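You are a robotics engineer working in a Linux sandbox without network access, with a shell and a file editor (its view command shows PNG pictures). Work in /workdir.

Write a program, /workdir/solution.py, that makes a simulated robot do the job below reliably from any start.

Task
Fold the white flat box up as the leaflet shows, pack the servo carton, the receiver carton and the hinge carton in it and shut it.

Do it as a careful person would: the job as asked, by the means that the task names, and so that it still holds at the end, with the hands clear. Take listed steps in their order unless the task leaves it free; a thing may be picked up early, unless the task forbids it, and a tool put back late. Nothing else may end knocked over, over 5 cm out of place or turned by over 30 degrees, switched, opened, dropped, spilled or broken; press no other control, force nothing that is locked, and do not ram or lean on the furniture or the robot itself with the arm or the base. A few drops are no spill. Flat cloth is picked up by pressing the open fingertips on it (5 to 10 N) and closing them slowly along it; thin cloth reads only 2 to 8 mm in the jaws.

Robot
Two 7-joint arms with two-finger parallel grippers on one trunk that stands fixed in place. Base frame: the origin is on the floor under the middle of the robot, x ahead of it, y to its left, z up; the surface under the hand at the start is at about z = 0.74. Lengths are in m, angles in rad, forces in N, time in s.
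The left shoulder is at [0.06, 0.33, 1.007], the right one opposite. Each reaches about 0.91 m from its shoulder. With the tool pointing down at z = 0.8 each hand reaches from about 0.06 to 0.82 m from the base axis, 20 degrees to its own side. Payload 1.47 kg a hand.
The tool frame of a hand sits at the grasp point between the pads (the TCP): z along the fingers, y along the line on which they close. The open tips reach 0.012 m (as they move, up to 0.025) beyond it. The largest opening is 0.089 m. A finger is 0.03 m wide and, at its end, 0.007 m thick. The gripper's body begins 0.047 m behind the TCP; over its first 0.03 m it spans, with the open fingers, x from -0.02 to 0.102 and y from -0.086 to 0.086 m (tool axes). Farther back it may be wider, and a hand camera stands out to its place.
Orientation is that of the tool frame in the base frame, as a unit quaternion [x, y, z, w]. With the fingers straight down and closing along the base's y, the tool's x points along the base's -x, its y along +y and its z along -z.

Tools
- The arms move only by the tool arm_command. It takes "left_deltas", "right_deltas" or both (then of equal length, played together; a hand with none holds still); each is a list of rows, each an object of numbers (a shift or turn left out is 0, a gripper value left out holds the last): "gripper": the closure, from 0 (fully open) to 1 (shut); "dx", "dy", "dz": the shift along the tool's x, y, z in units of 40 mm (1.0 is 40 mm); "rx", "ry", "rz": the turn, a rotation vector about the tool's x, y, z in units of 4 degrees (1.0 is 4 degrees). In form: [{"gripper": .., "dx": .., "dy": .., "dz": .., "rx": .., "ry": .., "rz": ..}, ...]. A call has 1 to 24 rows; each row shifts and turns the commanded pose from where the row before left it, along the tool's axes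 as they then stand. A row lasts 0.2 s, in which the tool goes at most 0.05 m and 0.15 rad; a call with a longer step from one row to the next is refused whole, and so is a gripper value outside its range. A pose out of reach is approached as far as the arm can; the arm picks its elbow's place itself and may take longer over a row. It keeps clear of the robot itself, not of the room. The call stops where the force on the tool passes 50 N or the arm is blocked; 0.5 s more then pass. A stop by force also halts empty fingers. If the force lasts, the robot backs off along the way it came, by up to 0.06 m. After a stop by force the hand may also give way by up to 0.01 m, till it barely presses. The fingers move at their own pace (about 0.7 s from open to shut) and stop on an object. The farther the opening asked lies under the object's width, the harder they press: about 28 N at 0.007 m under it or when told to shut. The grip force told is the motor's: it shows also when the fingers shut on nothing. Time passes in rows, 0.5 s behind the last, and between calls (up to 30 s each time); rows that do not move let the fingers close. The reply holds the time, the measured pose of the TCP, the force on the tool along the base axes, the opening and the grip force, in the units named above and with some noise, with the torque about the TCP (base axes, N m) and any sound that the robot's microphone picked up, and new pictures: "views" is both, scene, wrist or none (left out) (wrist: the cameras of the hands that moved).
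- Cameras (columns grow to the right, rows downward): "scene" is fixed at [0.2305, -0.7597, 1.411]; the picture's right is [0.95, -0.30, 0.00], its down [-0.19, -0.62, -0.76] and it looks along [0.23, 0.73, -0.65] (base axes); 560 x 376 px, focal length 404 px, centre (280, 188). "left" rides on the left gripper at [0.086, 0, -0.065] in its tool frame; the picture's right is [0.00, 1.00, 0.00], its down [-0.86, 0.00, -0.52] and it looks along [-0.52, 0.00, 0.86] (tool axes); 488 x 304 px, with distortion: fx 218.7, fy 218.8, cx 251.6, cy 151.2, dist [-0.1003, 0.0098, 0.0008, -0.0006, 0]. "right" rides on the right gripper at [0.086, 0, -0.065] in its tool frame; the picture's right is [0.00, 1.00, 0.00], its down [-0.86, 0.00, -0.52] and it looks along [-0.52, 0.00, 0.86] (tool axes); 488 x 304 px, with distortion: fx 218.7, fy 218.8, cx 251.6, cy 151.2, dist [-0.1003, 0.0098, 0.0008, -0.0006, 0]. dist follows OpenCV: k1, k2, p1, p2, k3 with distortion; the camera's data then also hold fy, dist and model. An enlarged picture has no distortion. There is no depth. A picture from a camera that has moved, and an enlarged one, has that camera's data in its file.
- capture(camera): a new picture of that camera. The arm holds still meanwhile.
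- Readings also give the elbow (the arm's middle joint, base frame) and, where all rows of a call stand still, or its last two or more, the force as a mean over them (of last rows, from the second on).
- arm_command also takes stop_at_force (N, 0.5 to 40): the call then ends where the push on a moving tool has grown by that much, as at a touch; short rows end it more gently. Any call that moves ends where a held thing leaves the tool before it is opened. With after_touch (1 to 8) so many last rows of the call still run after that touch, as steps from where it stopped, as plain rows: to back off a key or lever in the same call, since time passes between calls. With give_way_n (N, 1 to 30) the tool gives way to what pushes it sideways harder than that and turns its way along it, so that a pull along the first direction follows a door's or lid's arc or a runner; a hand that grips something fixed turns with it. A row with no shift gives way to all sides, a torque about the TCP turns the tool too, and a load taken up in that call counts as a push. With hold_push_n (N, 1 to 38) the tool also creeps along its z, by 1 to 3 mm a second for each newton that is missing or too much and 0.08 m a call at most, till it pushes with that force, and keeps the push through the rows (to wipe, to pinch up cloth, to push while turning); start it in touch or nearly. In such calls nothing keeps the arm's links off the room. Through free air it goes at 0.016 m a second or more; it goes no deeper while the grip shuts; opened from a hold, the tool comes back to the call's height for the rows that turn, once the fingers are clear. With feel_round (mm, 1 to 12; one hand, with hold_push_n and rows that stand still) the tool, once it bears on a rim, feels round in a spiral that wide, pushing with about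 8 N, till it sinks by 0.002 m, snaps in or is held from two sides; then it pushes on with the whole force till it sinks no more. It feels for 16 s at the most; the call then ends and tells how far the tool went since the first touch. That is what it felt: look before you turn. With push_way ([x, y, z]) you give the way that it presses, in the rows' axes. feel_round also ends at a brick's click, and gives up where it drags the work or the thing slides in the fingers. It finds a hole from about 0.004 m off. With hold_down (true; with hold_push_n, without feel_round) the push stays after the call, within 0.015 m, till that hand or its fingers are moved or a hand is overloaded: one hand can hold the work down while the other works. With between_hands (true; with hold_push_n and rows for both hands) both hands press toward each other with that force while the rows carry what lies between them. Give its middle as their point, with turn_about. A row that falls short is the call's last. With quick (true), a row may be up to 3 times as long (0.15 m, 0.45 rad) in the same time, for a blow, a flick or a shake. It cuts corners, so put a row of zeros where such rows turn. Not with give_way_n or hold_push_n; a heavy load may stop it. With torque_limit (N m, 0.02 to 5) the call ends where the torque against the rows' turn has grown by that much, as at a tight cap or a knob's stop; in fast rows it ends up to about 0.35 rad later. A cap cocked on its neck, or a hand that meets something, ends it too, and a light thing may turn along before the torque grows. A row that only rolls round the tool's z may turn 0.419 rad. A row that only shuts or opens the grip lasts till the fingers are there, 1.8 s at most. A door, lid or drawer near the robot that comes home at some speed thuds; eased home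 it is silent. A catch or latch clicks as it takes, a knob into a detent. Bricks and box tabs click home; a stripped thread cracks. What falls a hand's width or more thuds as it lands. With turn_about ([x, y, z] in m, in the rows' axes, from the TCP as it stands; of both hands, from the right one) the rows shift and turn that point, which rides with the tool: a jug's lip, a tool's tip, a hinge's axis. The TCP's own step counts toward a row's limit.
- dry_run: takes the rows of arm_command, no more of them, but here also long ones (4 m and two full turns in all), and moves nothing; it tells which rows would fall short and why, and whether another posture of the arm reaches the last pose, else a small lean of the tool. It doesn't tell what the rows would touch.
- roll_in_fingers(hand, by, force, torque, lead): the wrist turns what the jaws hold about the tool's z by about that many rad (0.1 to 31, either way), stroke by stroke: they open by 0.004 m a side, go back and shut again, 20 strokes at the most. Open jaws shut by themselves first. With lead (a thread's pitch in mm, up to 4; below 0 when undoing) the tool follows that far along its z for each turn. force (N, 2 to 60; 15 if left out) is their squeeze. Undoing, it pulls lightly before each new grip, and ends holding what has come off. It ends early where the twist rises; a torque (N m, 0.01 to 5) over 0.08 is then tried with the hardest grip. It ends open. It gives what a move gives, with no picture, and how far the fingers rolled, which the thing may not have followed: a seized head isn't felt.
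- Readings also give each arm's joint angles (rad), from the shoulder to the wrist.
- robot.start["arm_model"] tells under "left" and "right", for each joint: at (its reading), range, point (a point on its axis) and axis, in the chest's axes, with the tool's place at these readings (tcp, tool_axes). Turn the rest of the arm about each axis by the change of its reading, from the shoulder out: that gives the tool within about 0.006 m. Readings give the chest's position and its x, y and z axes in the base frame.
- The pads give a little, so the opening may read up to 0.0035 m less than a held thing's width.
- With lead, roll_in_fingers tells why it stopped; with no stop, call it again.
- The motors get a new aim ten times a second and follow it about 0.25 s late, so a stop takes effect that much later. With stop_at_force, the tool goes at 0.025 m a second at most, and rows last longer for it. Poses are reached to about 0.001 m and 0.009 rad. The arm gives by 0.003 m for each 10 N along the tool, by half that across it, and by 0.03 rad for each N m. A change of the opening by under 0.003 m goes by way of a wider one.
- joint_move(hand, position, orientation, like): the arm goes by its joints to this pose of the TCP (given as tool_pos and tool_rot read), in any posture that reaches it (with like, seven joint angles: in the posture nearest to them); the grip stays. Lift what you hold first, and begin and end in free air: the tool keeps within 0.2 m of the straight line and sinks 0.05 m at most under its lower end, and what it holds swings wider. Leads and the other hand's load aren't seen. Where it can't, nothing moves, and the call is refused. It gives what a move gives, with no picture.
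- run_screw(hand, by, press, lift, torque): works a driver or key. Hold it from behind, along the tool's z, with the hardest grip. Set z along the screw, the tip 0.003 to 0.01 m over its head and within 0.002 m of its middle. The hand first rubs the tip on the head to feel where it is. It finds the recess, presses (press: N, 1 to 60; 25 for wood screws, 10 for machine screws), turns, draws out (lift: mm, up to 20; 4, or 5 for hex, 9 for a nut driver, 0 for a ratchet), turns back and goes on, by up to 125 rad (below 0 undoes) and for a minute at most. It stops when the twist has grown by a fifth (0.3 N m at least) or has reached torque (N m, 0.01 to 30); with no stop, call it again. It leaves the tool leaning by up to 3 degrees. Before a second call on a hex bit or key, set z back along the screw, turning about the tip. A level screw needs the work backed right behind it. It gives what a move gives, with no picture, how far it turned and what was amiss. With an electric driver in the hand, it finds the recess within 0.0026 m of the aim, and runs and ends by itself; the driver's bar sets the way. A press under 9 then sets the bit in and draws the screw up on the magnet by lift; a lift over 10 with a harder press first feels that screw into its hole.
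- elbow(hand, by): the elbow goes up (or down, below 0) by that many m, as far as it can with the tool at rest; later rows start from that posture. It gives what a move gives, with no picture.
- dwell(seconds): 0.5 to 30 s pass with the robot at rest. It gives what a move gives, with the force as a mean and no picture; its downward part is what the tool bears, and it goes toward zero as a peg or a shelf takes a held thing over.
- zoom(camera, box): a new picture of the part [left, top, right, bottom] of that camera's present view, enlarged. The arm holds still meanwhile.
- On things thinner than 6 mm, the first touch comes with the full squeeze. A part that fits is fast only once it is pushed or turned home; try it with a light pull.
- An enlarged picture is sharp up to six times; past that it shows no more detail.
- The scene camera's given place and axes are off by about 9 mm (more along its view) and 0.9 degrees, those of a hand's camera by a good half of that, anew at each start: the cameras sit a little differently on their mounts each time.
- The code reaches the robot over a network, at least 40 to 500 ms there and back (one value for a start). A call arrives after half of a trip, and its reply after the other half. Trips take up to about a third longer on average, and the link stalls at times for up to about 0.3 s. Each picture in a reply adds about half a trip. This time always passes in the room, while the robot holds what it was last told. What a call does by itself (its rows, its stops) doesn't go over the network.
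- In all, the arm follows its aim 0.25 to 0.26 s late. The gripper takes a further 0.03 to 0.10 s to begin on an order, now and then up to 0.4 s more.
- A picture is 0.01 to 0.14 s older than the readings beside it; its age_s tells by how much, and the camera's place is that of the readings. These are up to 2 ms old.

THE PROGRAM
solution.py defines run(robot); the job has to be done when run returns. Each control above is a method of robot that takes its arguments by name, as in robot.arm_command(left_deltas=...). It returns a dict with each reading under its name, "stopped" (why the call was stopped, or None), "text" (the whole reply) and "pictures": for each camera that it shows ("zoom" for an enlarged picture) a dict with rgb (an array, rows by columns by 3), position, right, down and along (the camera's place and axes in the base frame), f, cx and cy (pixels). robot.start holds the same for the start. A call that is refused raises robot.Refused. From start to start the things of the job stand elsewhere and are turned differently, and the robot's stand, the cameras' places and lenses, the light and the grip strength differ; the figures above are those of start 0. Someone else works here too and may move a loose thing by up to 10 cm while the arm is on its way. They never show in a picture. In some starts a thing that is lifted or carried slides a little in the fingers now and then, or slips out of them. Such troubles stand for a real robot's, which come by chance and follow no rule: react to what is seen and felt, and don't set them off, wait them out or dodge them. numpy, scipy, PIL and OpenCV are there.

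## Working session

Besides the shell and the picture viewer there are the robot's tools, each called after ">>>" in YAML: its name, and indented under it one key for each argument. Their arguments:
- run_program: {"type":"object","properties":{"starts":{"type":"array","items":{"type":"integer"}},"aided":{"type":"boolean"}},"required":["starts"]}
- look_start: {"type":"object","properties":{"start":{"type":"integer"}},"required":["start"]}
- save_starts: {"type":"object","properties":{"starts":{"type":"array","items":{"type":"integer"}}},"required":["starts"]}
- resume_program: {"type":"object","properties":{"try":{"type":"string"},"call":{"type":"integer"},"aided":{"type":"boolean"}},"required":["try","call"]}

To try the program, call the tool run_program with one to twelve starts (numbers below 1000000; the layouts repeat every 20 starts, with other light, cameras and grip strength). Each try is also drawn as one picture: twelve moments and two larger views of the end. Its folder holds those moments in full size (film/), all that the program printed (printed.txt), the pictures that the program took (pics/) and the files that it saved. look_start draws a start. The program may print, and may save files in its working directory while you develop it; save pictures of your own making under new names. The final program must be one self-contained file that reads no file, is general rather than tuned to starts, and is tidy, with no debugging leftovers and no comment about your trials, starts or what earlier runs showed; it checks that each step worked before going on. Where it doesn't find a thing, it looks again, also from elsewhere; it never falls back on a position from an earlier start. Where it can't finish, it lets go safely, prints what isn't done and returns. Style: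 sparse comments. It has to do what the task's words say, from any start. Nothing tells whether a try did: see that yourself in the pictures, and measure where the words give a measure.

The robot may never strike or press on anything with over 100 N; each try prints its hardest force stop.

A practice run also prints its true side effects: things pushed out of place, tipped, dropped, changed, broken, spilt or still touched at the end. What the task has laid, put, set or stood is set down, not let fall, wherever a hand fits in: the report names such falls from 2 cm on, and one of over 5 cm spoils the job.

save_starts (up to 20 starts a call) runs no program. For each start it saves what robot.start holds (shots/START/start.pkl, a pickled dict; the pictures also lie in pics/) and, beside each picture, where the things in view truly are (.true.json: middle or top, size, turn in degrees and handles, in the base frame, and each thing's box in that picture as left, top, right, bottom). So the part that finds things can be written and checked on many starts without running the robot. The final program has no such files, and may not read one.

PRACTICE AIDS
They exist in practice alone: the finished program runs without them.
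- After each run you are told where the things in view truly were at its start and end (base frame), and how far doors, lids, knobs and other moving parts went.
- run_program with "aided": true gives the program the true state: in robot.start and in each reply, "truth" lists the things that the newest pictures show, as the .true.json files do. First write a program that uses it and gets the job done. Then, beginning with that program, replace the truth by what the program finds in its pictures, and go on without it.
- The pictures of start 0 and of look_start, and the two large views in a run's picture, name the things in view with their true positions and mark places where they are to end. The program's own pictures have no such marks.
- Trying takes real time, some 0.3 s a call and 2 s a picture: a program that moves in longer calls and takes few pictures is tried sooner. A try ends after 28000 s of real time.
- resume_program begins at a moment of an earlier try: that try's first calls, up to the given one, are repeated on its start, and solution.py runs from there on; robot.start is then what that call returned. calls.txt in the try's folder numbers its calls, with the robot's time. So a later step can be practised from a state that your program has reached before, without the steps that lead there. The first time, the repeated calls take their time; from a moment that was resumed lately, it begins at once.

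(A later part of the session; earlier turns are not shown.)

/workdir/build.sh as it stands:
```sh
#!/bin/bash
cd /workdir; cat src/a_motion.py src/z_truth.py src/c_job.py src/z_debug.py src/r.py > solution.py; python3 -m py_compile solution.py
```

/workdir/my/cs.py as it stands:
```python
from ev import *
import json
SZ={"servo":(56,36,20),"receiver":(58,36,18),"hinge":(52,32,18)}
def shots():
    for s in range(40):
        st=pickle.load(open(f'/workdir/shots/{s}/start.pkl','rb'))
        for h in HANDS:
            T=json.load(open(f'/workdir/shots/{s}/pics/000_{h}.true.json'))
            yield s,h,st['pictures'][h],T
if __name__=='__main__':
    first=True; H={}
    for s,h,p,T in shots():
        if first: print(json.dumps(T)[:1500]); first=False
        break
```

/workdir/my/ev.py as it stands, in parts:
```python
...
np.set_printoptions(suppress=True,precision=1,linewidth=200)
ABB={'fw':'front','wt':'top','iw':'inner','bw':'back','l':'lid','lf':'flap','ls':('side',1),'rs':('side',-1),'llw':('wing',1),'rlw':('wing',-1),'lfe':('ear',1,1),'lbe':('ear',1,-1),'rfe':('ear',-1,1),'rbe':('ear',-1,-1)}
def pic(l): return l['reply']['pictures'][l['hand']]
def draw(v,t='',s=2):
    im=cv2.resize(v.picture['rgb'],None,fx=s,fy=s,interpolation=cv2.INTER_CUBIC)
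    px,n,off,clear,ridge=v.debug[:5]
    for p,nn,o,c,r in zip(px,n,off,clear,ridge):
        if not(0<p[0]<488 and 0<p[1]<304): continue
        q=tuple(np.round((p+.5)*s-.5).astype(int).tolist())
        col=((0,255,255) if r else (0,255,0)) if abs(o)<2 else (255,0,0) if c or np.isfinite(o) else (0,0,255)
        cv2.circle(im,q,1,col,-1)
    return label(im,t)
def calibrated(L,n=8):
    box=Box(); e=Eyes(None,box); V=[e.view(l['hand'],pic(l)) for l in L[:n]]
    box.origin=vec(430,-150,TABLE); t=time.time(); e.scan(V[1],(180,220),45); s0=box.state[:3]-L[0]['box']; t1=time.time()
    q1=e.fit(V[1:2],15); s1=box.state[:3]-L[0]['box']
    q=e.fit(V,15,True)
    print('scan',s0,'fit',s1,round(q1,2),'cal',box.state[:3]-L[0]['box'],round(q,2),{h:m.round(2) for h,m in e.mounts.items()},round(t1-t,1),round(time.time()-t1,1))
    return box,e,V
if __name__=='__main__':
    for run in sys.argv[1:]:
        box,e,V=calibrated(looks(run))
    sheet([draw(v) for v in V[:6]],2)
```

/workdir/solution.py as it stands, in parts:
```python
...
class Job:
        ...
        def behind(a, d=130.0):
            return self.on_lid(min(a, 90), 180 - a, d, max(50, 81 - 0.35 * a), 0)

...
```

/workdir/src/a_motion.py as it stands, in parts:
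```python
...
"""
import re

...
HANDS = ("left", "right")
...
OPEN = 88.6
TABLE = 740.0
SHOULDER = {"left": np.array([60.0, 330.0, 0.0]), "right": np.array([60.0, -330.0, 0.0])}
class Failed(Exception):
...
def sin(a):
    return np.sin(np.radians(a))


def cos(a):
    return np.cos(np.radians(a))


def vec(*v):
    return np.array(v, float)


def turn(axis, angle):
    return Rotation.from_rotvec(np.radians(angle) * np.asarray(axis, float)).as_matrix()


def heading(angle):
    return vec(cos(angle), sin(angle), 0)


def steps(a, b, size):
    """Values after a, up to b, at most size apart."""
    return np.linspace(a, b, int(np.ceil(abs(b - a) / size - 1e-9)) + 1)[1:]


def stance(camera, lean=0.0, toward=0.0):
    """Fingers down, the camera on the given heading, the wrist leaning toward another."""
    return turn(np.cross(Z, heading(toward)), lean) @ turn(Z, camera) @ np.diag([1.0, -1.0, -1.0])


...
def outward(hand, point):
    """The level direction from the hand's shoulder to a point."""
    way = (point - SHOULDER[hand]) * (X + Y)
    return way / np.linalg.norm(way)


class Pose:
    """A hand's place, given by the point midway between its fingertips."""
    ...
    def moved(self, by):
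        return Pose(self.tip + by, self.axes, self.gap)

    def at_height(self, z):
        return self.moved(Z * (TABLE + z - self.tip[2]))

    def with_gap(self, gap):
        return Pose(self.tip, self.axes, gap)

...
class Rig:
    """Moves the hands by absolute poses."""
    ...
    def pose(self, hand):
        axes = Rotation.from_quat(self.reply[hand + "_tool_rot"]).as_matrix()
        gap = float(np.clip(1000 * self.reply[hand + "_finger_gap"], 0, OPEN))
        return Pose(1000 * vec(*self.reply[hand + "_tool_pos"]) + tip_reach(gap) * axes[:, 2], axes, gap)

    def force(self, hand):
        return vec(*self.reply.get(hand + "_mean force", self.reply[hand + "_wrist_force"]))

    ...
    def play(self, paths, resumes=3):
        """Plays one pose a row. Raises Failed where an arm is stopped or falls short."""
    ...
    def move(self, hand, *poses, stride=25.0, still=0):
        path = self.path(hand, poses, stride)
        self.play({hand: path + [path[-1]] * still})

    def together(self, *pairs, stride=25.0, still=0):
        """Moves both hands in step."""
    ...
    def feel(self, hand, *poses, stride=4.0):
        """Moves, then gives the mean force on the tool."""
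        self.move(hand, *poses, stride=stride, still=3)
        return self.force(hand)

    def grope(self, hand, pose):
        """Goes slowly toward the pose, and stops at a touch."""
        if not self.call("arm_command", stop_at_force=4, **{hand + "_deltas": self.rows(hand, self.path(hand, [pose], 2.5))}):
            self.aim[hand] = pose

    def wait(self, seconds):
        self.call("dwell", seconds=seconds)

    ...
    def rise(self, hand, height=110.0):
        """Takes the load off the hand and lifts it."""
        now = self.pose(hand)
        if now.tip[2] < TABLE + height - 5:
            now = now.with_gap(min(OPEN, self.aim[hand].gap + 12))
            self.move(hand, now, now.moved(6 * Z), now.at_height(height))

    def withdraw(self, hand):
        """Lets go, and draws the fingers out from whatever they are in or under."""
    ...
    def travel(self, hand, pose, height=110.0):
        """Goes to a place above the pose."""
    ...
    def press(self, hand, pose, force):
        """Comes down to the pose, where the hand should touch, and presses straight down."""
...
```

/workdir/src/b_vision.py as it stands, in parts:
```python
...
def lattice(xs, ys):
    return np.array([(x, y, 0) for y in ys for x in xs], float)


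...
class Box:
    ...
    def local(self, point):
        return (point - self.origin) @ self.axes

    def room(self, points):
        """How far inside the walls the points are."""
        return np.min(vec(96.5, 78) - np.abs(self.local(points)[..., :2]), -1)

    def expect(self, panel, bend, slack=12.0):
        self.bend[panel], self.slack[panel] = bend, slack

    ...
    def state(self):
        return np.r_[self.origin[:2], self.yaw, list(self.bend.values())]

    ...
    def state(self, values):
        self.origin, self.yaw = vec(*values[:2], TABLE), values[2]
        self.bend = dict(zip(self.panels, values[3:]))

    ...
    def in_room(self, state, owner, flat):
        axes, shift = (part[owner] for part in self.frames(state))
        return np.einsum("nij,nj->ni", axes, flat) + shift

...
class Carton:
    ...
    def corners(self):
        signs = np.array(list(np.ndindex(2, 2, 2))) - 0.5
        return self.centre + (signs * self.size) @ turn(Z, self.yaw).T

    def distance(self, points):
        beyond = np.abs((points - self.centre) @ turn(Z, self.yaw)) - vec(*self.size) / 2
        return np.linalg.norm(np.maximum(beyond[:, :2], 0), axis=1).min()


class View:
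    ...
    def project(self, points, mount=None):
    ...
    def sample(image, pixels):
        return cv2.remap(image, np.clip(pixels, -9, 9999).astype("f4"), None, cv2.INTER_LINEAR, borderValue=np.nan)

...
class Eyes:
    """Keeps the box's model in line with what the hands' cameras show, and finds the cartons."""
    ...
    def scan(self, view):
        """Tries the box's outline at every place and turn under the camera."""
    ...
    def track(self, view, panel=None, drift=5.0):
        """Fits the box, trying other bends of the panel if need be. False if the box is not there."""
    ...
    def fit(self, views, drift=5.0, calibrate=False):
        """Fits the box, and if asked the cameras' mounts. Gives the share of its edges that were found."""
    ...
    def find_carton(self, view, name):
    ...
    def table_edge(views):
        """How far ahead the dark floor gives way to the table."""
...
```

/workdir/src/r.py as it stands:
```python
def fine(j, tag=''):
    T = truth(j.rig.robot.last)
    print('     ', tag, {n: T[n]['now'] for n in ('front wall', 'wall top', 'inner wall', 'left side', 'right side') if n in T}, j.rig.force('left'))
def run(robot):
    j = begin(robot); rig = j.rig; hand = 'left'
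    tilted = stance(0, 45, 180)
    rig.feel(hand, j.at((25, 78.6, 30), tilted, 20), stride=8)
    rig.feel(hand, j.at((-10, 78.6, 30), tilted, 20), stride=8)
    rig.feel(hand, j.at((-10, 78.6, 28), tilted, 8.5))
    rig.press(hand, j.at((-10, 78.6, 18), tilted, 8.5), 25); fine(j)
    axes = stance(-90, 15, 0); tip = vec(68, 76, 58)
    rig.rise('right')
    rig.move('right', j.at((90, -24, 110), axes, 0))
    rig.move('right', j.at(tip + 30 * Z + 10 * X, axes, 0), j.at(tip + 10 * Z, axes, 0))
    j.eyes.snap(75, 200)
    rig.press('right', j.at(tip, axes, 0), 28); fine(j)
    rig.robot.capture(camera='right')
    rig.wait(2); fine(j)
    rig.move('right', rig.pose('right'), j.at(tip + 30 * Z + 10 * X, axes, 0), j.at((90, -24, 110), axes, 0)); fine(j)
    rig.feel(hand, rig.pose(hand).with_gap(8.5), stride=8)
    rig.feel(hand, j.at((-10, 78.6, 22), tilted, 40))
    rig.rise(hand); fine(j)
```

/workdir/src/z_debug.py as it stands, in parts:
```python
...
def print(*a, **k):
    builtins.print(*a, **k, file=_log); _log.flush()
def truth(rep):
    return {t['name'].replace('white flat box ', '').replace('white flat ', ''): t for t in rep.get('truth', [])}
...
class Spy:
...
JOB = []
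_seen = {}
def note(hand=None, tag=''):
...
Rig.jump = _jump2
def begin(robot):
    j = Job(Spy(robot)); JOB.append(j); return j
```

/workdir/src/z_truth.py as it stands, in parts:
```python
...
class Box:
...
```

```bash
cd /workdir && cat > src/c_job.py <<'E'


class Crease:
    """Poses that put the pad of the outer finger at a place given from a level crease."""

    def __init__(self, job, hinge, out, camera):
        self.job, self.hinge, self.out, self.camera = job, vec(*hinge, 0), out, camera

    def pad(self, r, z, lean=8.0, gap=40.0):
        axes = stance(self.camera, lean, self.out)
        inward = -axes[:, 1] * np.sign(axes[:, 1] @ heading(self.out))
        return self.job.at(self.hinge + r * heading(self.out) + z * Z + inward * gap / 2, axes, gap)

    def arc(self, angle, r, dz=0.0, **hand):
        return self.pad(r * cos(angle) + 1.5 * sin(angle), r * sin(angle) + 1.5 - 1.5 * cos(angle) + dz, **hand)

    def angle(self, pose):
        """How far a panel is folded whose outside the pad touches."""
        out = self.job.box.axes @ heading(self.out)
        tip = pose.tip + pose.axes[:, 1] * np.sign(pose.axes[:, 1] @ out) * pose.gap / 2
        arm = tip - self.job.box.place(self.hinge + 1.5 * Z)
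        return (np.degrees(np.arctan2(arm[2], arm @ out) - 1.5 / np.hypot(arm[2], arm @ out)) + 90) % 360 - 90


class Job:
    def __init__(self, robot):
        self.rig = Rig(robot)
        self.box = Box()
        self.eyes = Eyes(robot, self.box)
        self.table_edge = None
        self.places = [(0, 23), (-46, -25), (46, -25)]
        self.packed = {}

    # Looking

    def at(self, tip, axes, gap):
        return Pose(self.box.place(vec(*tip)), self.box.axes @ axes, gap)

    def look(self, hand, panel=None):
        view = self.eyes.look(hand)
        if not self.eyes.track(view, panel):
            raise Failed("the box is not where it was")
        return view

    def hover(self, hand, tip, axes, gap, panel=None):
        """Goes above a place on the box and finds the box anew from there."""
        self.rig.travel(hand, self.at(tip, axes, gap))
        return self.look(hand, panel)

    def inspect(self, hand, x, y, camera, panel=None):
        return self.hover(hand, vec(x, y, 130) - 40 * heading(camera), stance(camera), OPEN, panel)

    def overview(self, hand, x, y):
        self.rig.travel(hand, Pose(vec(x, y, TABLE + 300), stance(180), OPEN))
        return self.eyes.look(hand)

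    def find_box(self, calibrate=False):
        for x, y in ((320, -230), (400, -130), (280, -330)):
            view = self.overview("right", x, y)
            self.eyes.scan(view)
            if self.eyes.fit([view], 15, calibrate) > 0.5:
                return view
        raise Failed("the box is nowhere to be seen")

    def find_cartons(self, *names):
        found = {}
        for x, y in ((330, 150), (470, 130), (self.box.origin[0] - 90, self.box.origin[1]), (260, 20), (400, 300)):
            view = self.overview("left", x, y)
            for name in set(names) - set(found):
                if carton := self.eyes.find_carton(view, name):
                    found[name] = carton
            if len(found) == len(names):
                return view, list(found.values())
        raise Failed(f"the {' and '.join(set(names) - set(found))} carton is nowhere to be seen")

    def survey(self):
        """Finds the blank and, from several views of it, how the cameras sit on the hands."""
        views = [self.overview("left", 320, 170), self.find_box(calibrate=True)]
        self.park("left")
        for hand, side in (("right", -1), ("left", 1)):
            for camera, height, lean in ((-90 * side, 170, 0), (0, 110, 0), (90 * side, 130, 15)):
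                tip = self.box.place(vec(0, 60 * side, height)) + 30 * heading(camera)
                self.rig.travel(hand, Pose(tip, stance(camera, lean, 90 * side), OPEN))
                views.append(self.eyes.look(hand))
            self.park(hand)
        if self.eyes.fit(views, 15, calibrate=True) < 0.7:
            raise Failed("the views of the blank do not agree")
        self.table_edge = self.eyes.table_edge(views)

    # Holding and sliding the box

    def park(self, hand):
        side = 1 if hand == "left" else -1
        self.rig.travel(hand, self.at((0, 250 * side, 200), stance(90 * side), OPEN))

    def hold(self, hand, y, lean, gap, force=27.0, z=3.0):
        """Pins the box to the table with the fingertips, the wrist leaning to its own side."""
        side = 90 if hand == "left" else -90
        tip, axes = vec(0, y, z + 15 * sin(lean)), stance(side, lean, side)
        self.hover(hand, tip, axes, gap)
        self.rig.move(hand, self.at(tip + 8 * Z, axes, gap))
        self.rig.press(hand, self.at(tip, axes, gap), force)

    def free_place(self, x, ys, room):
        """Of these places for the box, the last one before it comes too near a carton."""
        box, (_, cartons) = self.box, self.find_cartons(*CARTONS)
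        rim = box.local(box.in_room(box.state, box.owner, box.rim))
        for y in ys:
            if min(carton.distance(rim + vec(x, y + 5, 0)) for carton in cartons) < room:
                break
        return vec(x, y, TABLE)

    def square_up(self):
        """Slides the blank, caught between two fingertips in opposite notches, square to the robot."""
        def pegs(loose, z):
            return {"left": self.at((-99.3 - 10 * loose, 153.3 + 10 * loose, z), stance(90), 0),
                    "right": self.at(vec(114 + 16 * loose, -144.2 - 7 * loose, z) + 15 * tilted[:, 0], tilted, 0)}

        rig, box, tilted = self.rig, self.box, stance(0, 25, 180)
        goal = self.free_place(max(400, self.table_edge + 170), np.arange(-330, box.origin[1] + 20, 5), 32)
        for _ in range(5):
            if np.linalg.norm(goal - box.origin) < 8 and abs(box.yaw) < 3:
                return
            for hand in HANDS:
                rig.travel(hand, pegs(1, 0)[hand])
            for hand in HANDS:
                self.look(hand)
            rig.together(pegs(1, 8))
            rig.together(pegs(1, 0), stride=4, still=3)
            if all(rig.pose(hand).tip[2] < rig.aim[hand].tip[2] + 2 for hand in HANDS):
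                way, middle = [pegs(0, 0)], vec(0, -69, 0)
                start, yaw = box.place(middle), box.yaw
                for k in steps(0, 1, 0.1):
                    box.yaw = (1 - k) * yaw
                    box.origin = start + k * (goal + middle - start) - box.axes @ middle
                    way.append(pegs(0, 0))
                rig.together(*way, stride=4, still=3)
                rig.together(pegs(0.4, 0), stride=5)
            rig.together(pegs(0.4, 110))
            self.look("left")
        raise Failed("the blank would not slide into place")

    def pinch(self, hand, pose):
        """Comes along the tool onto a panel and shuts the fingers on it."""
        rig = self.rig
        rig.move(hand, pose.moved(-45 * pose.axes[:, 2]).with_gap(40), pose.with_gap(40))
        rig.move(hand, pose.with_gap(pose.gap + 10), still=2)
        rig.move(hand, pose, still=2)
        if rig.pose(hand).gap < 1.2:
            raise Failed("the fingers missed the panel")

    def shift(self):
        """Slides the box by its finished front wall, so that the lid lies in reach of both hands."""
        rig, box = self.rig, self.box
        self.park("right")
        goal = self.free_place(max(400, self.table_edge + 170), box.origin[1] + np.arange(0, 100, 5), 60)
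        grip = (0, 78.4, 30), stance(0), 5.0
        self.hover("left", *grip[:2], 40)
        self.pinch("left", self.at(*grip))
        box.origin, box.yaw = goal, 0.0
        rig.feel("left", self.at(*grip), stride=12)
        rig.feel("left", self.at(*grip).with_gap(30))
        self.inspect("left", 40, 0, 0)

    # Folding

    def fold_until(self, panel, least, angle, overbend, viewpoint):
        """Overbends a panel until, having sprung back, it stays folded far enough."""
        box = self.box
        if box.slack[panel] > 5:
            self.inspect(*viewpoint, panel)
        for _ in range(3):
            short = least - box.bend[panel]
            if short <= 0:
                return
            overbend(angle + (min(3 + 1.5 * short, 8) if short < 12 else 0))
            self.inspect(*viewpoint, panel)
        if box.bend[panel] < least - 8:
            raise Failed(f"a panel stays at {box.bend[panel]:.0f} degrees")

    def catch_edge(self, hand, crease, length, preload):
        """Lifts a flat panel by pushing a pad against its cut edge. True if it came along."""
        rig = self.rig
        out = self.box.axes @ heading(crease.out)
        near = np.linalg.norm((crease.pad(length, 0).tip - SHOULDER[hand])[:2]) < 245
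        gap = 70.0 if near else 40.0
        rig.move(hand, crease.pad(length + 8, 40, gap=gap), crease.pad(length + 7, 5, gap=gap))
        if not preload:
            return True
        for low in (-0.5, -1.5, -2.5):
            if rig.feel(hand, crease.pad(length + 6, low, gap=gap))[2] > 1.5:
                break
        else:
            low = 0.3
        # A push away from the shoulder bends the arm down, one toward it up.
        slope = 0.1 - 0.25 * out @ outward(hand, rig.aim[hand].tip)
        way, depth = [crease.pad(length - 1, low, gap=gap)], 13.0
        for _ in range(4):
            push = rig.feel(hand, *way, crease.pad(length - depth, low + slope * depth, gap=gap), stride=3)
            load, way = push @ out - 0.6 * max(push[2], 0), []
            if push @ out < 3:
                return False
            if load > preload - 1.5 and push[2] < 5:
                break
            low += 1.0 * (push[2] > 5)
            depth += np.clip(1.2 * (preload - load), 0, 4)
        arcs = [crease.arc(a, length - depth + (depth - 13) * max(a - 30, 0) / 30, low + slope * depth, gap=gap)
                for a in (2, 5, *steps(5, 60, 5))]
        caught = rig.feel(hand, *arcs) @ out > 2.5
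        rig.move(hand, crease.arc(35, length + 4, gap=gap), crease.pad(length + 6, 8, gap=gap), stride=8)
        return caught

    def get_under(self, hand, panel, crease, length):
        """Leaves the outer finger beside the panel's raised edge."""
        for preload in (11.5, 13.5, 15.0):
            self.rig.travel(hand, crease.pad(length - 10, 0))
            self.look(hand, panel)
            if self.catch_edge(hand, crease, length, preload if self.box.bend[panel] < 14 else 0):
                self.box.expect(panel, max(self.box.bend[panel], 20))
                self.look(hand)
                return
            self.box.expect(panel, 3)
        raise Failed("a panel's edge would not lift")

    def raise_panel(self, hand, panel, catch, fold, length, angle, wait=3.0):
        """Lifts a panel at one place along its crease and overbends it at another."""
        rig, r = self.rig, length - 11
        start = self.box.bend[panel] - 28
        if start > 20:
            rig.travel(hand, fold.arc(start, r))
            rig.move(hand, fold.arc(start, r))
        else:
            self.get_under(hand, panel, catch, length)
            rig.move(hand, catch.pad(length, 3, gap=rig.aim[hand].gap),
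                     *[catch.arc(a, r - 2) for a in steps(0, 75, 8)], stride=6)
            start = 75
            if fold is not catch:
                rig.move(hand, catch.arc(40, r), catch.pad(length - 4, 15), fold.pad(length - 4, 15), stride=15)
                start = 30
        self.box.expect(panel, 0.6 * angle)
        asked = angle + 4
        push = rig.feel(hand, *[fold.arc(a, r) for a in steps(start, asked, 8)], stride=8)
        for _ in range(4):
            missing = angle - fold.angle(rig.pose(hand))
            if missing < 1.5 or np.linalg.norm(push) > 24:
                break
            asked += min(10, 1.3 * missing)
            push = rig.feel(hand, fold.arc(asked, r))
        if wait:
            rig.wait(wait)
        rig.move(hand, *[fold.arc(a, r) for a in steps(asked, 0.6 * angle - 25, 12)], stride=12)

    def fold_side(self, sx):
        def overbend(angle):
            self.raise_panel("right", ("side", sx), catch, fold, 53.5, angle)
            # The flat front and back walls have bent the ears outward.
            for sy in (-1, 1):
                self.box.expect(("ear", sx, sy), -33)

        catch, fold = (Crease(self, (96.5 * sx, y), 90 - 90 * sx, -90) for y in (32, -35))
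        if self.box.bend["ear", sx, -1] < 20:
            self.fold_until(("side", sx), 85, 149, overbend, ("right", 96 * sx, -120, -90))

    def fold_ear(self, hand, sx, sy):
        """Sweeps the ear in with the shut fingers, low down, where the soft side wall is stiffest."""
        def peg(a):
            axes = stance(0, 22 * sin(max(a, 0)), 90 * sy)
            along, out = vec(-sx * sin(a), sy * cos(a), 0), vec(sx * cos(a), sy * sin(a), 0)
            girth = (np.array([(15, 6), (8, 12.5)]) @ np.abs(out @ axes[:, :2])).max()
            return self.at(vec(97 * sx, 78.3 * sy, 10) + 42 * along + (1.5 + girth) * out, axes, 0)

        def overbend(angle):
            start = self.at((148 * sx, 108 * sy, 10), stance(0), 0)
            rig.travel(hand, start)
            rig.move(hand, start)
            self.box.expect(ear, 88)
            rig.feel(hand, *[peg(a) for a in steps(-30, angle, 10)], stride=10)
            rig.wait(3)
            rig.move(hand, *[peg(a) for a in steps(angle, 60, 15)], stride=15)

        rig, ear = self.rig, ("ear", sx, sy)
        self.fold_until(ear, 82 - 3 * sy, 153, overbend, (hand, 0, 130 * sy, 90 * sy))

    def fold_sides(self):
        if self.box.bend["side", -1] < 10:
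            self.square_up()
        self.park("right")
        self.hold("left", 45, 22, 50)
        for sx in (-1, 1):
            self.fold_side(sx)
        for sx in (1, -1):
            self.fold_ear("right", sx, -1)

    def roll_front(self):
        """Lifts the front wall by its inner wall, sweeps it upright and squeezes the two together."""
        def grip(a, lean, gap=0.0):
            axes = stance(0, lean, 90)
            return self.at(vec(0, 81.7 + 59.7 * cos(a), 1.5 + 59.7 * sin(a)) - 25 * axes[:, 2], axes, gap)

        rig, box, hand = self.rig, self.box, "left"
        if box.bend["front"] < 18:
            self.hover(hand, (0, 165, 0), stance(0, 20, 90), 40)
            self.pinch(hand, grip(box.bend["front"], 20))
            box.expect("front", 28)
            box.expect("inner", 60)
            rig.feel(hand, *[grip(a, 20 - a / 2) for a in steps(0, 60, 6)], stride=8)
            rig.feel(hand, *[grip(a, -5) for a in steps(60, 30, 10)], grip(30, -5, OPEN), stride=10)
        else:
            rig.travel(hand, grip(30, -5, OPEN))
            rig.move(hand, grip(30, -5, OPEN))
        self.look(hand, "front")
        if box.bend["front"] < 18:
            raise Failed("the front wall did not come up")
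        wall = Crease(self, (20, 81.7), 90, 0)
        rig.feel(hand, wall.pad(75, 14, 35, OPEN),
                 *[wall.arc(a, 49, lean=32 + a / 5, gap=OPEN) for a in steps(12, 87, 8)], stride=10)
        rig.feel(hand, wall.arc(87, 49, lean=50, gap=44))
        rig.feel(hand, wall.arc(87, 49, lean=0, gap=44))
        for a in (30, 45, 60):
            rig.feel(hand, wall.pad(3.5, 61 - 42 * sin(a), 0, 5.5 + 42 * cos(a)))
        rig.feel(hand, wall.pad(2.5, 18, 0, 22))
        rig.feel(hand, wall.pad(2, 18, 0, 14))
        for panel, bend in (("front", 90), ("top", 60), ("inner", 120)):
            box.expect(panel, bend)

    def press_top(self):
        rig, axes = self.rig, stance(-90, 15, 0)
        way = [self.at(tip, axes, 0) for tip in ((90, -24, 110), (78, 76, 88), (68, 76, 68))]
        rig.rise("right")
        rig.move("right", *way)
        rig.press("right", self.at((68, 76, 58), axes, 0), 27)
        rig.move("right", rig.pose("right").with_gap(0), *way[::-1])

    def nudge_side(self, sx):
        """Pushes a side upright, so that its ear no longer props up the top of the front wall."""
        def pad(x):
            return self.at((sx * (x - 20), -45, 35), stance(-90, 25, -90), 40)

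        rig = self.rig
        rig.travel("right", pad(112))
        rig.move("right", pad(112))
        for x in (99, 97.5, 96):
            if sx * rig.feel("right", pad(x))[0] > 4 or rig.clicks:
                break
        rig.move("right", pad(108))

    def latch_front(self):
        """With the double wall loosely between the fingers, the tilted palm presses its top down."""
        rig, hand, tilted = self.rig, "left", stance(0, 45, 180)
        rig.feel(hand, self.at((20, 78.6, 18), stance(0), 0))
        rig.feel(hand, self.at((20, 78.6, 18), stance(0), 20))
        rig.feel(hand, self.at((-10, 78.6, 30), tilted, 20), stride=8)
        rig.feel(hand, self.at((-10, 78.6, 28), tilted, 8.5))
        rig.press(hand, self.at((-10, 78.6, 18), tilted, 8.5), 25)
        self.press_top()
        if not rig.clicks:
            for sx in (-1, 1):
                self.nudge_side(sx)
            self.press_top()
        rig.feel(hand, rig.pose(hand).with_gap(8.5), stride=8)
        rig.feel(hand, self.at((-10, 78.6, 22), tilted, 40))

    def fold_front(self):
        rig, box = self.rig, self.box
        self.park("left")
        self.hold("right", -24, 28, 70)
        if box.bend["front"] < 10:
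            for sx in (1, -1):
                self.fold_ear("left", sx, 1)
            crease = Crease(self, (0, 138), 90, 0)
            self.fold_until("inner", 55, 121, partial(self.raise_panel, "left", "inner", crease, crease, 53),
                            ("left", 60, 170, 0))
        if box.bend["top"] < 30 or box.bend["front"] < 75:
            rig.clicks = 0
            self.roll_front()
        else:
            astride = self.at((20, 70, 18), stance(0), 60)
            rig.travel("left", astride)
            rig.move("left", astride, stride=10)
        self.latch_front()
        if not rig.clicks:
            raise Failed("the front wall's tabs did not click home")
        tray = ["front", "top", "inner", ("side", -1), ("side", 1), ("ear", -1, 1), ("ear", 1, 1)]
        for panel in tray:
            box.expect(panel, 90, 4)
        self.inspect("left", 0, 130, 90)
        if box.bend["front"] < 82:
            raise Failed("the front wall did not stay up")
        for panel in tray:
            box.expect(panel, 90, 0)

    def fold_lid_edges(self):
        self.rig.travel("right", self.at((-60, -330, 150), stance(-90), 40))
        self.hold("left", -190, 28, 50)
        for sx in (-1, 1):
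            catch, fold = (Crease(self, (92.6 * sx, y), 90 - 90 * sx, -90) for y in (-202, -250))
            self.fold_until(("wing", sx), 91, 159, partial(self.raise_panel, "right", ("wing", sx), catch, fold, 45),
                            ("right", 92 * sx, -330, -90))
        # The flap is left springy, so that it holds the lid shut.
        crease = Crease(self, (0, -287.4), -90, 0)
        self.fold_until("flap", 40, 100, partial(self.raise_panel, "right", "flap", crease, crease, 44, wait=0),
                        ("right", 60, -310, 0))

    def on_lid(self, wall, slope, d, lean, gap, off=0.0):
        """The front fingertip on the outside of the lid, d from its crease. A shut lid has slope 0."""
        hinge = vec(0, -81.7 - 52.8 * cos(wall), 1.5 + 52.8 * sin(wall))
        along, out = vec(0, cos(slope), sin(slope)), vec(0, -sin(slope), cos(slope))
        finger = hinge + d * along + (off + 1.5 + 2.5 * abs(sin(slope - lean))) * out
        return self.at(finger - (gap / 2 + 2.5) * vec(0, cos(lean), sin(lean)), stance(0, lean, -90), gap)

    def behind_lid(self, a, gap=0.0, d=130.0):
        return self.on_lid(min(a, 90), 180 - a, d, max(50, 81 - 0.35 * a), gap)

    def raise_back(self):
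        """Lifts the back wall and the lid by the flap, then pushes them upright from behind."""
        def grip(a, gap=0.0, s=22.0):
            axes = stance(0, 33 - 0.7 * a, -90)
            return self.at(vec(0, -81.7 - 207 * cos(a), 1.5 + 207 * sin(a)) - s * axes[:, 2], axes, gap)

        rig, box, hand = self.rig, self.box, "right"
        self.hold("left", -10, 15, 70, 20)
        if box.bend["back"] < 16:
            self.hover(hand, (0, -330, 0), stance(0, 33, -90), 40)
            start = box.bend["back"]
            self.pinch(hand, grip(start))
            box.expect("back", 22)
            rig.feel(hand, *[grip(a) for a in steps(start, 64, 4)], stride=15)
            rig.wait(2)
            rig.feel(hand, *[grip(a) for a in steps(64, 34, 6)], grip(34, 50), stride=25)
            rig.move(hand, grip(34, 50, 80))
            self.look(hand, "back")
            if box.bend["back"] < 16:
                raise Failed("the back wall did not come up")
        self.get_behind_lid()
        box.expect("back", 40)
        rig.feel(hand, *[self.behind_lid(a) for a in steps(18, 102, 6)], stride=20)
        rig.wait(3)
        rig.feel(hand, *[self.behind_lid(a) for a in steps(102, 26, 10)], stride=30)
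        self.inspect("left", 40, -30, 0, "back")
        if box.bend["back"] < 28:
            raise Failed("the back wall's crease did not take")

    def get_behind_lid(self):
        self.rig.move("right", self.at((0, -325, 160), stance(0, 45, -90), 0), self.behind_lid(18, d=180), self.behind_lid(18))

    # Packing

    def grasps(self, view, carton):
        """The ways to take a carton from above: how crowded each is, its camera heading and its width."""
        foot = carton.centre - carton.size[2] / 2 * Z
        clutter = (view.saturation > 0.3).astype("f4")
        cv2.fillConvexPoly(clutter, cv2.convexHull(view.project(carton.corners()).round().astype("i4")), 0)
        for quarter in range(4):
            camera, width = (carton.yaw + 90 * quarter + 180) % 360 - 180, carton.size[1 - quarter % 2]
            fingers, knuckles = (foot + lattice((-16, 0, 16), np.outer((-1, 1), width / 2 + beside).flat) @ turn(Z, camera).T
                                 for beside in (np.arange(10, 23, 4), np.arange(0, 41, 10)))
            wall = 4 - np.min(self.box.room(knuckles) * np.sign(self.box.room(foot)))
            crowding = max(wall, 0) / 10 + 4 * np.nan_to_num(view.sample(clutter, view.project(fingers[None]))).mean()
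            if -135 < camera < 125:
                yield crowding + 0.5 * (quarter % 2) + abs(camera) / 500, camera, width

    def pick(self, name, carton, camera, width):
        rig, seen = self.rig, False
        grasp = Pose(carton.centre, stance(camera), width + 20)
        rig.travel("left", grasp)
        for height in (110, carton.size[2] + 25):
            rig.move("left", grasp.at_height(height))
            if now := self.eyes.find_carton(self.eyes.look("left"), name):
                twist = (now.yaw - camera + 45) % 90 - 45
                if np.linalg.norm(now.centre - carton.centre) > 20 or abs(twist) > 20:
                    raise Failed(f"the {name} carton is not where it was")
                grasp, seen = Pose(now.centre, stance(camera + twist), grasp.gap), True
        if not seen:
            raise Failed(f"the {name} carton is not where it was")
        low = grasp.moved((5.5 - carton.size[2] / 2) * Z)
        rig.move("left", grasp.at_height(carton.size[2] + 15), stride=10)
        rig.grope("left", low)
        if rig.pose("left").tip[2] > low.tip[2] + 5:
            raise Failed(f"the fingers did not get down beside the {name} carton")
        rig.move("left", low.with_gap(width - 8), still=4)
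        rig.laden = True
        self.carry(name, rig.aim["left"].at_height(80))

    def carry(self, name, pose):
        self.rig.move("left", pose, stride=20)
        if abs(self.rig.pose("left").gap - pose.gap - 8) > 5:
            raise Failed(f"the {name} carton is not in the fingers")

    def set_down(self):
        rig = self.rig
        rig.move("left", rig.aim["left"].at_height(35), stride=15)
        rig.grope("left", rig.aim["left"].at_height(4))
        rig.laden = False
        now = rig.pose("left")
        rig.move("left", now.with_gap(now.gap + 10), still=4)
        rig.move("left", rig.aim["left"].at_height(110))

    def is_packed(self, view, name):
        """Whether the carton lies in the box, clear of where the wings and the flap come down."""
        carton = self.eyes.find_carton(view, name)
        return bool(carton) and carton.size[2] < 45 and self.box.room(carton.corners()).min() > 12

    def pack(self, name):
        view, (carton,) = self.find_cartons(name)
        crowding, camera, width = min(self.grasps(view, carton))
        if crowding > 1.2 and self.is_packed(view, name):
            return
        place = x, y = self.places[0 if width < 45 else -1]
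        if width >= 45:
            x, y = 53 * np.sign(x), -2
        self.pick(name, carton, camera, width)
        for _ in range(2):
            self.carry(name, self.at((x, y, 80), stance(0), width - 8))
            self.look("left")
        self.set_down()
        if not any(self.is_packed(self.inspect("left", *where), name) for where in ((50, 0, 0), (0, 40, 90))):
            raise Failed(f"the {name} carton does not lie well in the box")
        self.places.remove(place)

    # Shutting

    def on_flap(self, slope, pitch, r):
        """A corner of the shut fingertips on the outside of the flap, which points down by pitch."""
        hinge = vec(0, -81.7 + 152.9 * cos(slope), 54.3 + 152.9 * sin(slope))
        corner = hinge + r * vec(0, cos(pitch), -sin(pitch)) + 1.5 * vec(0, sin(pitch), cos(pitch))
        axes = stance(90, 25, 90)
        return self.at(corner + 15 * axes[:, 0], axes, 0)

    def shut(self):
        """The right hand brings the lid down, its rear finger keeping the back wall up; the left tucks the flap in."""
        def lid(slope):
            lean = np.interp(slope, (0, 33, 42, 54), (8, 41, 38, 50))
            return self.on_lid(90, slope, np.interp(slope, (42, 85), (82, 130)), lean, OPEN)

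        def lower(start, end, stride):
            if np.linalg.norm(rig.feel("right", *map(lid, steps(start, end, 3)), stride=stride)) > 12:
                rig.move("right", *map(lid, steps(end, 90, 5)), *upright[::-1], stride=15)
                raise Failed("the lid jams")

        rig, box = self.rig, self.box
        self.hold("left", 83.2, 28, 0, 20, z=48.8)
        if rig.pose("right").tip[2] > TABLE + 150:
            rig.travel("right", self.at((0, -325, 250), stance(0, 45, -90), 0))
            self.get_behind_lid()
        upright = [self.behind_lid(a, OPEN * (a - 30) / 60) for a in steps(24, 90, 6)]
        rig.feel("right", *upright, stride=20)
        for start, end in ((90, 60), (60, 42), (42, 37), (37, 33)):
            lower(start, end, 15)
        rig.feel("left", rig.pose("left"), self.at((0, 92, 62), stance(90, 28, 90), 0),
                 self.at((0, 150, 90), stance(90, 25, 90), 0), stride=12)
        lower(33, 23, 10)
        rig.feel("left", self.at((0, 150, 125), stance(90, 25, 90), 0), self.on_flap(23, -15, 27), stride=20)
        rig.feel("left", *[self.on_flap(23, pitch, 27) for pitch in steps(0, 110, 10)])
        slopes = [*steps(23, 12, 1.4), 12, 12, 12]
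        rig.play({"right": [lid(slope) for slope in slopes],
                  "left": [self.on_flap(slope, 110, min(27, 7 + slope)) for slope in slopes]})
        rig.feel("left", rig.aim["left"].moved(box.axes @ vec(0, 25, 8)))
        rig.move("left", self.at((0, 150, 100), stance(90, 25, 90), 0))
        lower(12, 2, 4)
        for panel in box.panels:
            box.expect(panel, 90, 8 * (panel in ("back", "lid")))
        on_top = self.at((0, 55, 59), stance(90, 10, 90), 0)
        rig.move("left", on_top.at_height(90))
        rig.feel("left", on_top)
        rig.wait(4)
        rig.feel("right", self.on_lid(90, 2, 76, 12, OPEN, 20))
        self.park("right")

    def check_shut(self):
        rig, box = self.rig, self.box
        for _ in range(3):
            self.inspect("left", 0, 130, 90)
            self.inspect("left", 100, 0, 0, "lid")
            if box.bend["back"] + box.bend["lid"] > 176:
                return
            self.hold("left", 55, 10, 0, 8, z=60)
            rig.wait(4)
        raise Failed("the lid does not stay down")

    # The whole job

    def let_go(self):
        rig = self.rig
        if rig.laden and rig.reply["left_gripper_force"] > 5:
            rig.move("left", self.source.at_height(80))
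            self.set_down()
        rig.laden = False
        for hand in sorted(HANDS, key=lambda hand: rig.force(hand)[2]):
            if np.linalg.norm(rig.pose(hand).tip - self.behind_lid(26).tip) > 120 or self.box.bend["back"] < 28:
                rig.withdraw(hand)
                rig.rise(hand, 250)

    def stages(self):
        return [("finding the box", self.survey),
                ("folding up the sides", self.fold_sides),
                ("folding up the front wall", self.fold_front),
                ("bringing the lid within reach", self.shift),
                ("folding the wings and the flap", self.fold_lid_edges),
                ("folding up the back wall", self.raise_back),
                *[(f"packing the {name} carton", partial(self.pack, name)) for name in CARTONS],
                ("shutting the lid", self.shut),
                ("making sure that the lid stays shut", self.check_shut)]
E
sed -i 's/^import re$/import re\nfrom functools import partial/' src/a_motion.py
```

```text
(no output)
```

```bash
cd /workdir && python3 - <<'E'
s=open('src/c_job.py').read()
s=s.replace('''        self.get_behind_lid()
        box.expect("back", 40)
''','''        self.get_behind_lid()
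        box.expect("back", 40)
''').replace('''        rig.feel(hand, *[self.behind_lid(a) for a in steps(102, 26, 10)], stride=30)
''','''        rig.move(hand, *[self.behind_lid(a) for a in steps(102, 26, 10)], *self.way_behind_lid()[::-1], stride=30)
''').replace('''    def get_behind_lid(self):
        self.rig.move("right", self.at((0, -325, 160), stance(0, 45, -90), 0), self.behind_lid(18, d=180), self.behind_lid(18))

''','').replace('''    def raise_back(self):''','''    def way_behind_lid(self):
        return self.at((0, -325, 160), stance(0, 45, -90), 0), self.behind_lid(18, d=180), self.behind_lid(18)

    def raise_back(self):''').replace('''                raise Failed("the back wall did not come up")
        self.get_behind_lid()
''','''                raise Failed("the back wall did not come up")
        else:
            rig.travel(hand, self.way_behind_lid()[0])
        rig.move(hand, *self.way_behind_lid())
''').replace('''        self.hold("left", 83.2, 28, 0, 20, z=48.8)
        if rig.pose("right").tip[2] > TABLE + 150:
            rig.travel("right", self.at((0, -325, 250), stance(0, 45, -90), 0))
            self.get_behind_lid()
''','''        self.hold("left", 83.2, 28, 0, 20, z=48.8)
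        rig.travel("right", self.way_behind_lid()[0], 280)
        rig.move("right", *self.way_behind_lid())
''').replace("rig.travel(hand, self.way_behind_lid()[0])","rig.travel(hand, self.way_behind_lid()[0], 280)")
s=s.replace('''        self.packed = {}
''','''        self.source = None
''')
s=s.replace('''        rig.laden = True
        self.carry(name, rig.aim["left"].at_height(80))
''','''        rig.laden, self.source = True, rig.aim["left"].at_height(80)
        self.carry(name, self.source)
''')
s=s.replace('def find_box(self, calibrate=False):','def find_box(self):').replace('15, calibrate) > 0.5','15, calibrate=self.table_edge is None) > 0.5').replace('self.find_box(calibrate=True)','self.find_box()')
s=s.replace('''            if box.bend["back"] + box.bend["lid"] > 176:
                return
''','''            if box.bend["back"] + box.bend["lid"] > 176:
                return self.park("left")
''')
a=s.index('        for hand in sorted(HANDS, key=lambda hand: rig.force'); b=s.index('    def stages(self)')
s=s[:a]+'''        for hand in sorted(HANDS, key=lambda hand: rig.force(hand)[2]):
            with suppress(*self.troubles):
                rig.withdraw(hand)

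    def attempt(self, step):
        for _ in range(3):
            try:
                return step()
            except self.troubles as trouble:
                print(f"Trying again: {trouble}.")
            self.let_go()
            self.find_box()
        step()

'''+s[b:]+'''

def run(robot):
    job = Job(robot)
    stages = job.stages()
    try:
        while stages:
            job.attempt(stages[0][1])
            stages.pop(0)
    except job.troubles as trouble:
        job.let_go()
        print(f"Giving up: {trouble}. Not done: {', '.join(name for name, _ in stages)}.")
    else:
        print("The box is folded, packed and shut.")
'''
s=s.replace('''            rig.move("left", self.source.at_height(80))
            self.set_down()
''','''            with suppress(*self.troubles):
                rig.move("left", self.source)
                self.set_down()
''').replace('''        self.table_edge = None
''','''        self.troubles = Failed, robot.Refused
        self.table_edge = None
''',1)
open('src/c_job.py','w').write(s)
s=open('src/a_motion.py').read()
s=s.replace('from functools','from contextlib import suppress\nfrom functools').replace('''stride=12)
        self.rise(hand)
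''','''stride=12)
        self.rise(hand, 280)
''')
open('src/a_motion.py','w').write(s)

s=open('src/z_debug.py').read()
s=s[:s.index('def begin(robot):')]
s+='''ABB={'fw':'front','wt':'top','iw':'inner','bw':'back','l':'lid','lf':'flap','ls':('side',1),'rs':('side',-1),'llw':('wing',1),'rlw':('wing',-1),'lfe':('ear',1,1),'lbe':('ear',1,-1),'rfe':('ear',-1,1),'rbe':('ear',-1,-1)}
def _tags():
    f = sys._getframe(2); tags = []
    while f and f.f_code.co_name not in ('run', 'attempt'): tags.append(f.f_code.co_name); f = f.f_back
    return '/'.join(t for t in tags[::-1] if t not in ('look', 'hover', 'fold_until', 'overbend') and t[0] != '_')
_init = Job.__init__
def _init2(self, robot):
    _init(self, Spy(robot)); JOB.append(self)
Job.__init__ = _init2
_N = [0]
_look = Eyes.look
def _look2(self, hand):
    v = _look(self, hand); note(None, 'look %d' % _N[0]); _N[0] += 1
    with open('looks.pkl', 'ab') as o:
        pickle.dump(dict(tag=_tags(), call=self.robot.n, hand=hand, reply=self.robot.last, seen=dict(_seen), prior=self.box.state, slack=dict(self.box.slack),
                         mounts={h: m.copy() for h, m in self.mounts.items()}, tables=dict(self.tables), edge=JOB[0].table_edge, places=list(JOB[0].places)), o)
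    return v
Eyes.look = _look2
_fit = Eyes.fit
def _fit2(self, views, *a, **k):
    q = _fit(self, views, *a, **k); b = self.box; T = truth(self.robot.last)
    e = ' err ' + str(b.state[:3] - (T['box']['centre'][0] * 1000, T['box']['centre'][1] * 1000, T['box']['yaw'] % 360 - 180)) if 'box' in T else ''
    print(f'   FIT {_tags()} q{q:.2f} {b.state[:3]}{e}', ' '.join(f'{a}~{b.bend[p]:.0f}' + (f'({b.bend[p] - float(_seen[a]):+.0f})' if a in _seen else '') for a, p in ABB.items() if b.slack[p] > 1 and self.doubt[p] < 3))
    return q
Eyes.fit = _fit2
_fc = Eyes.find_carton
def _fc2(self, view, name):
    c = _fc(self, view, name); t = truth(self.robot.last).get(name + ' carton')
    print('   CARTON', name, c and (c.centre, round(c.yaw), c.size), t and (t['centre'], t['yaw'], t['tilt']))
    return c
Eyes.find_carton = _fc2
_att = Job.attempt
def _att2(self, step):
    def step2():
        try: return step()
        except self.troubles as e:
            import traceback; print(traceback.format_exc(limit=-4)); builtins.print('TROUBLE', self.rig.robot.n, str(e)[:150]); self.rig.robot.capture(camera='scene'); raise
    _att(self, step2); note(None, 'STAGE DONE')
Job.attempt = _att2
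_run = run
def run(robot):
    try: _run(robot)
    finally: builtins.print(_seen, 'calls', JOB[0].rig.robot.n, open('log.txt').read().splitlines()[-1][:200])
'''
open('src/z_debug.py','w').write(s)
open('src/r.py','w').write('')
open('build.sh','w').write('''#!/bin/bash
cd /workdir
if [ "$1" = final ]; then cat src/a_motion.py src/b_vision.py src/c_job.py | grep -v 'view.debug' > solution.py
else cat src/a_motion.py src/b_vision.py src/c_job.py src/z_debug.py src/r.py > solution.py; fi
python3 -m py_compile solution.py
''')
E
./build.sh; python3 -m pyflakes solution.py 2>&1 | head
cat > my/ev4.py <<'E'
from cs import *
for s,h,p,T in shots():
    if h=='left': continue
    box=Box(); e=Eyes(None,box); v=e.view(h,p); t=[t for t in T['things'] if t['name']=='white flat box'][0]
    tr=vec(t['centre'][0]*1000,t['centre'][1]*1000,t['yaw']%360-180)
    e.scan(v); s0=box.state[:3]-tr; q=e.fit([v],15,True)
    print(s,v.eye,s0,box.state[:3]-tr,round(q,2),flush=True)
E
cd my; (python3 ev4.py > /tmp/ev4.txt 2>&1 &)
```

```text
python3.13: No module named pyflakes
```

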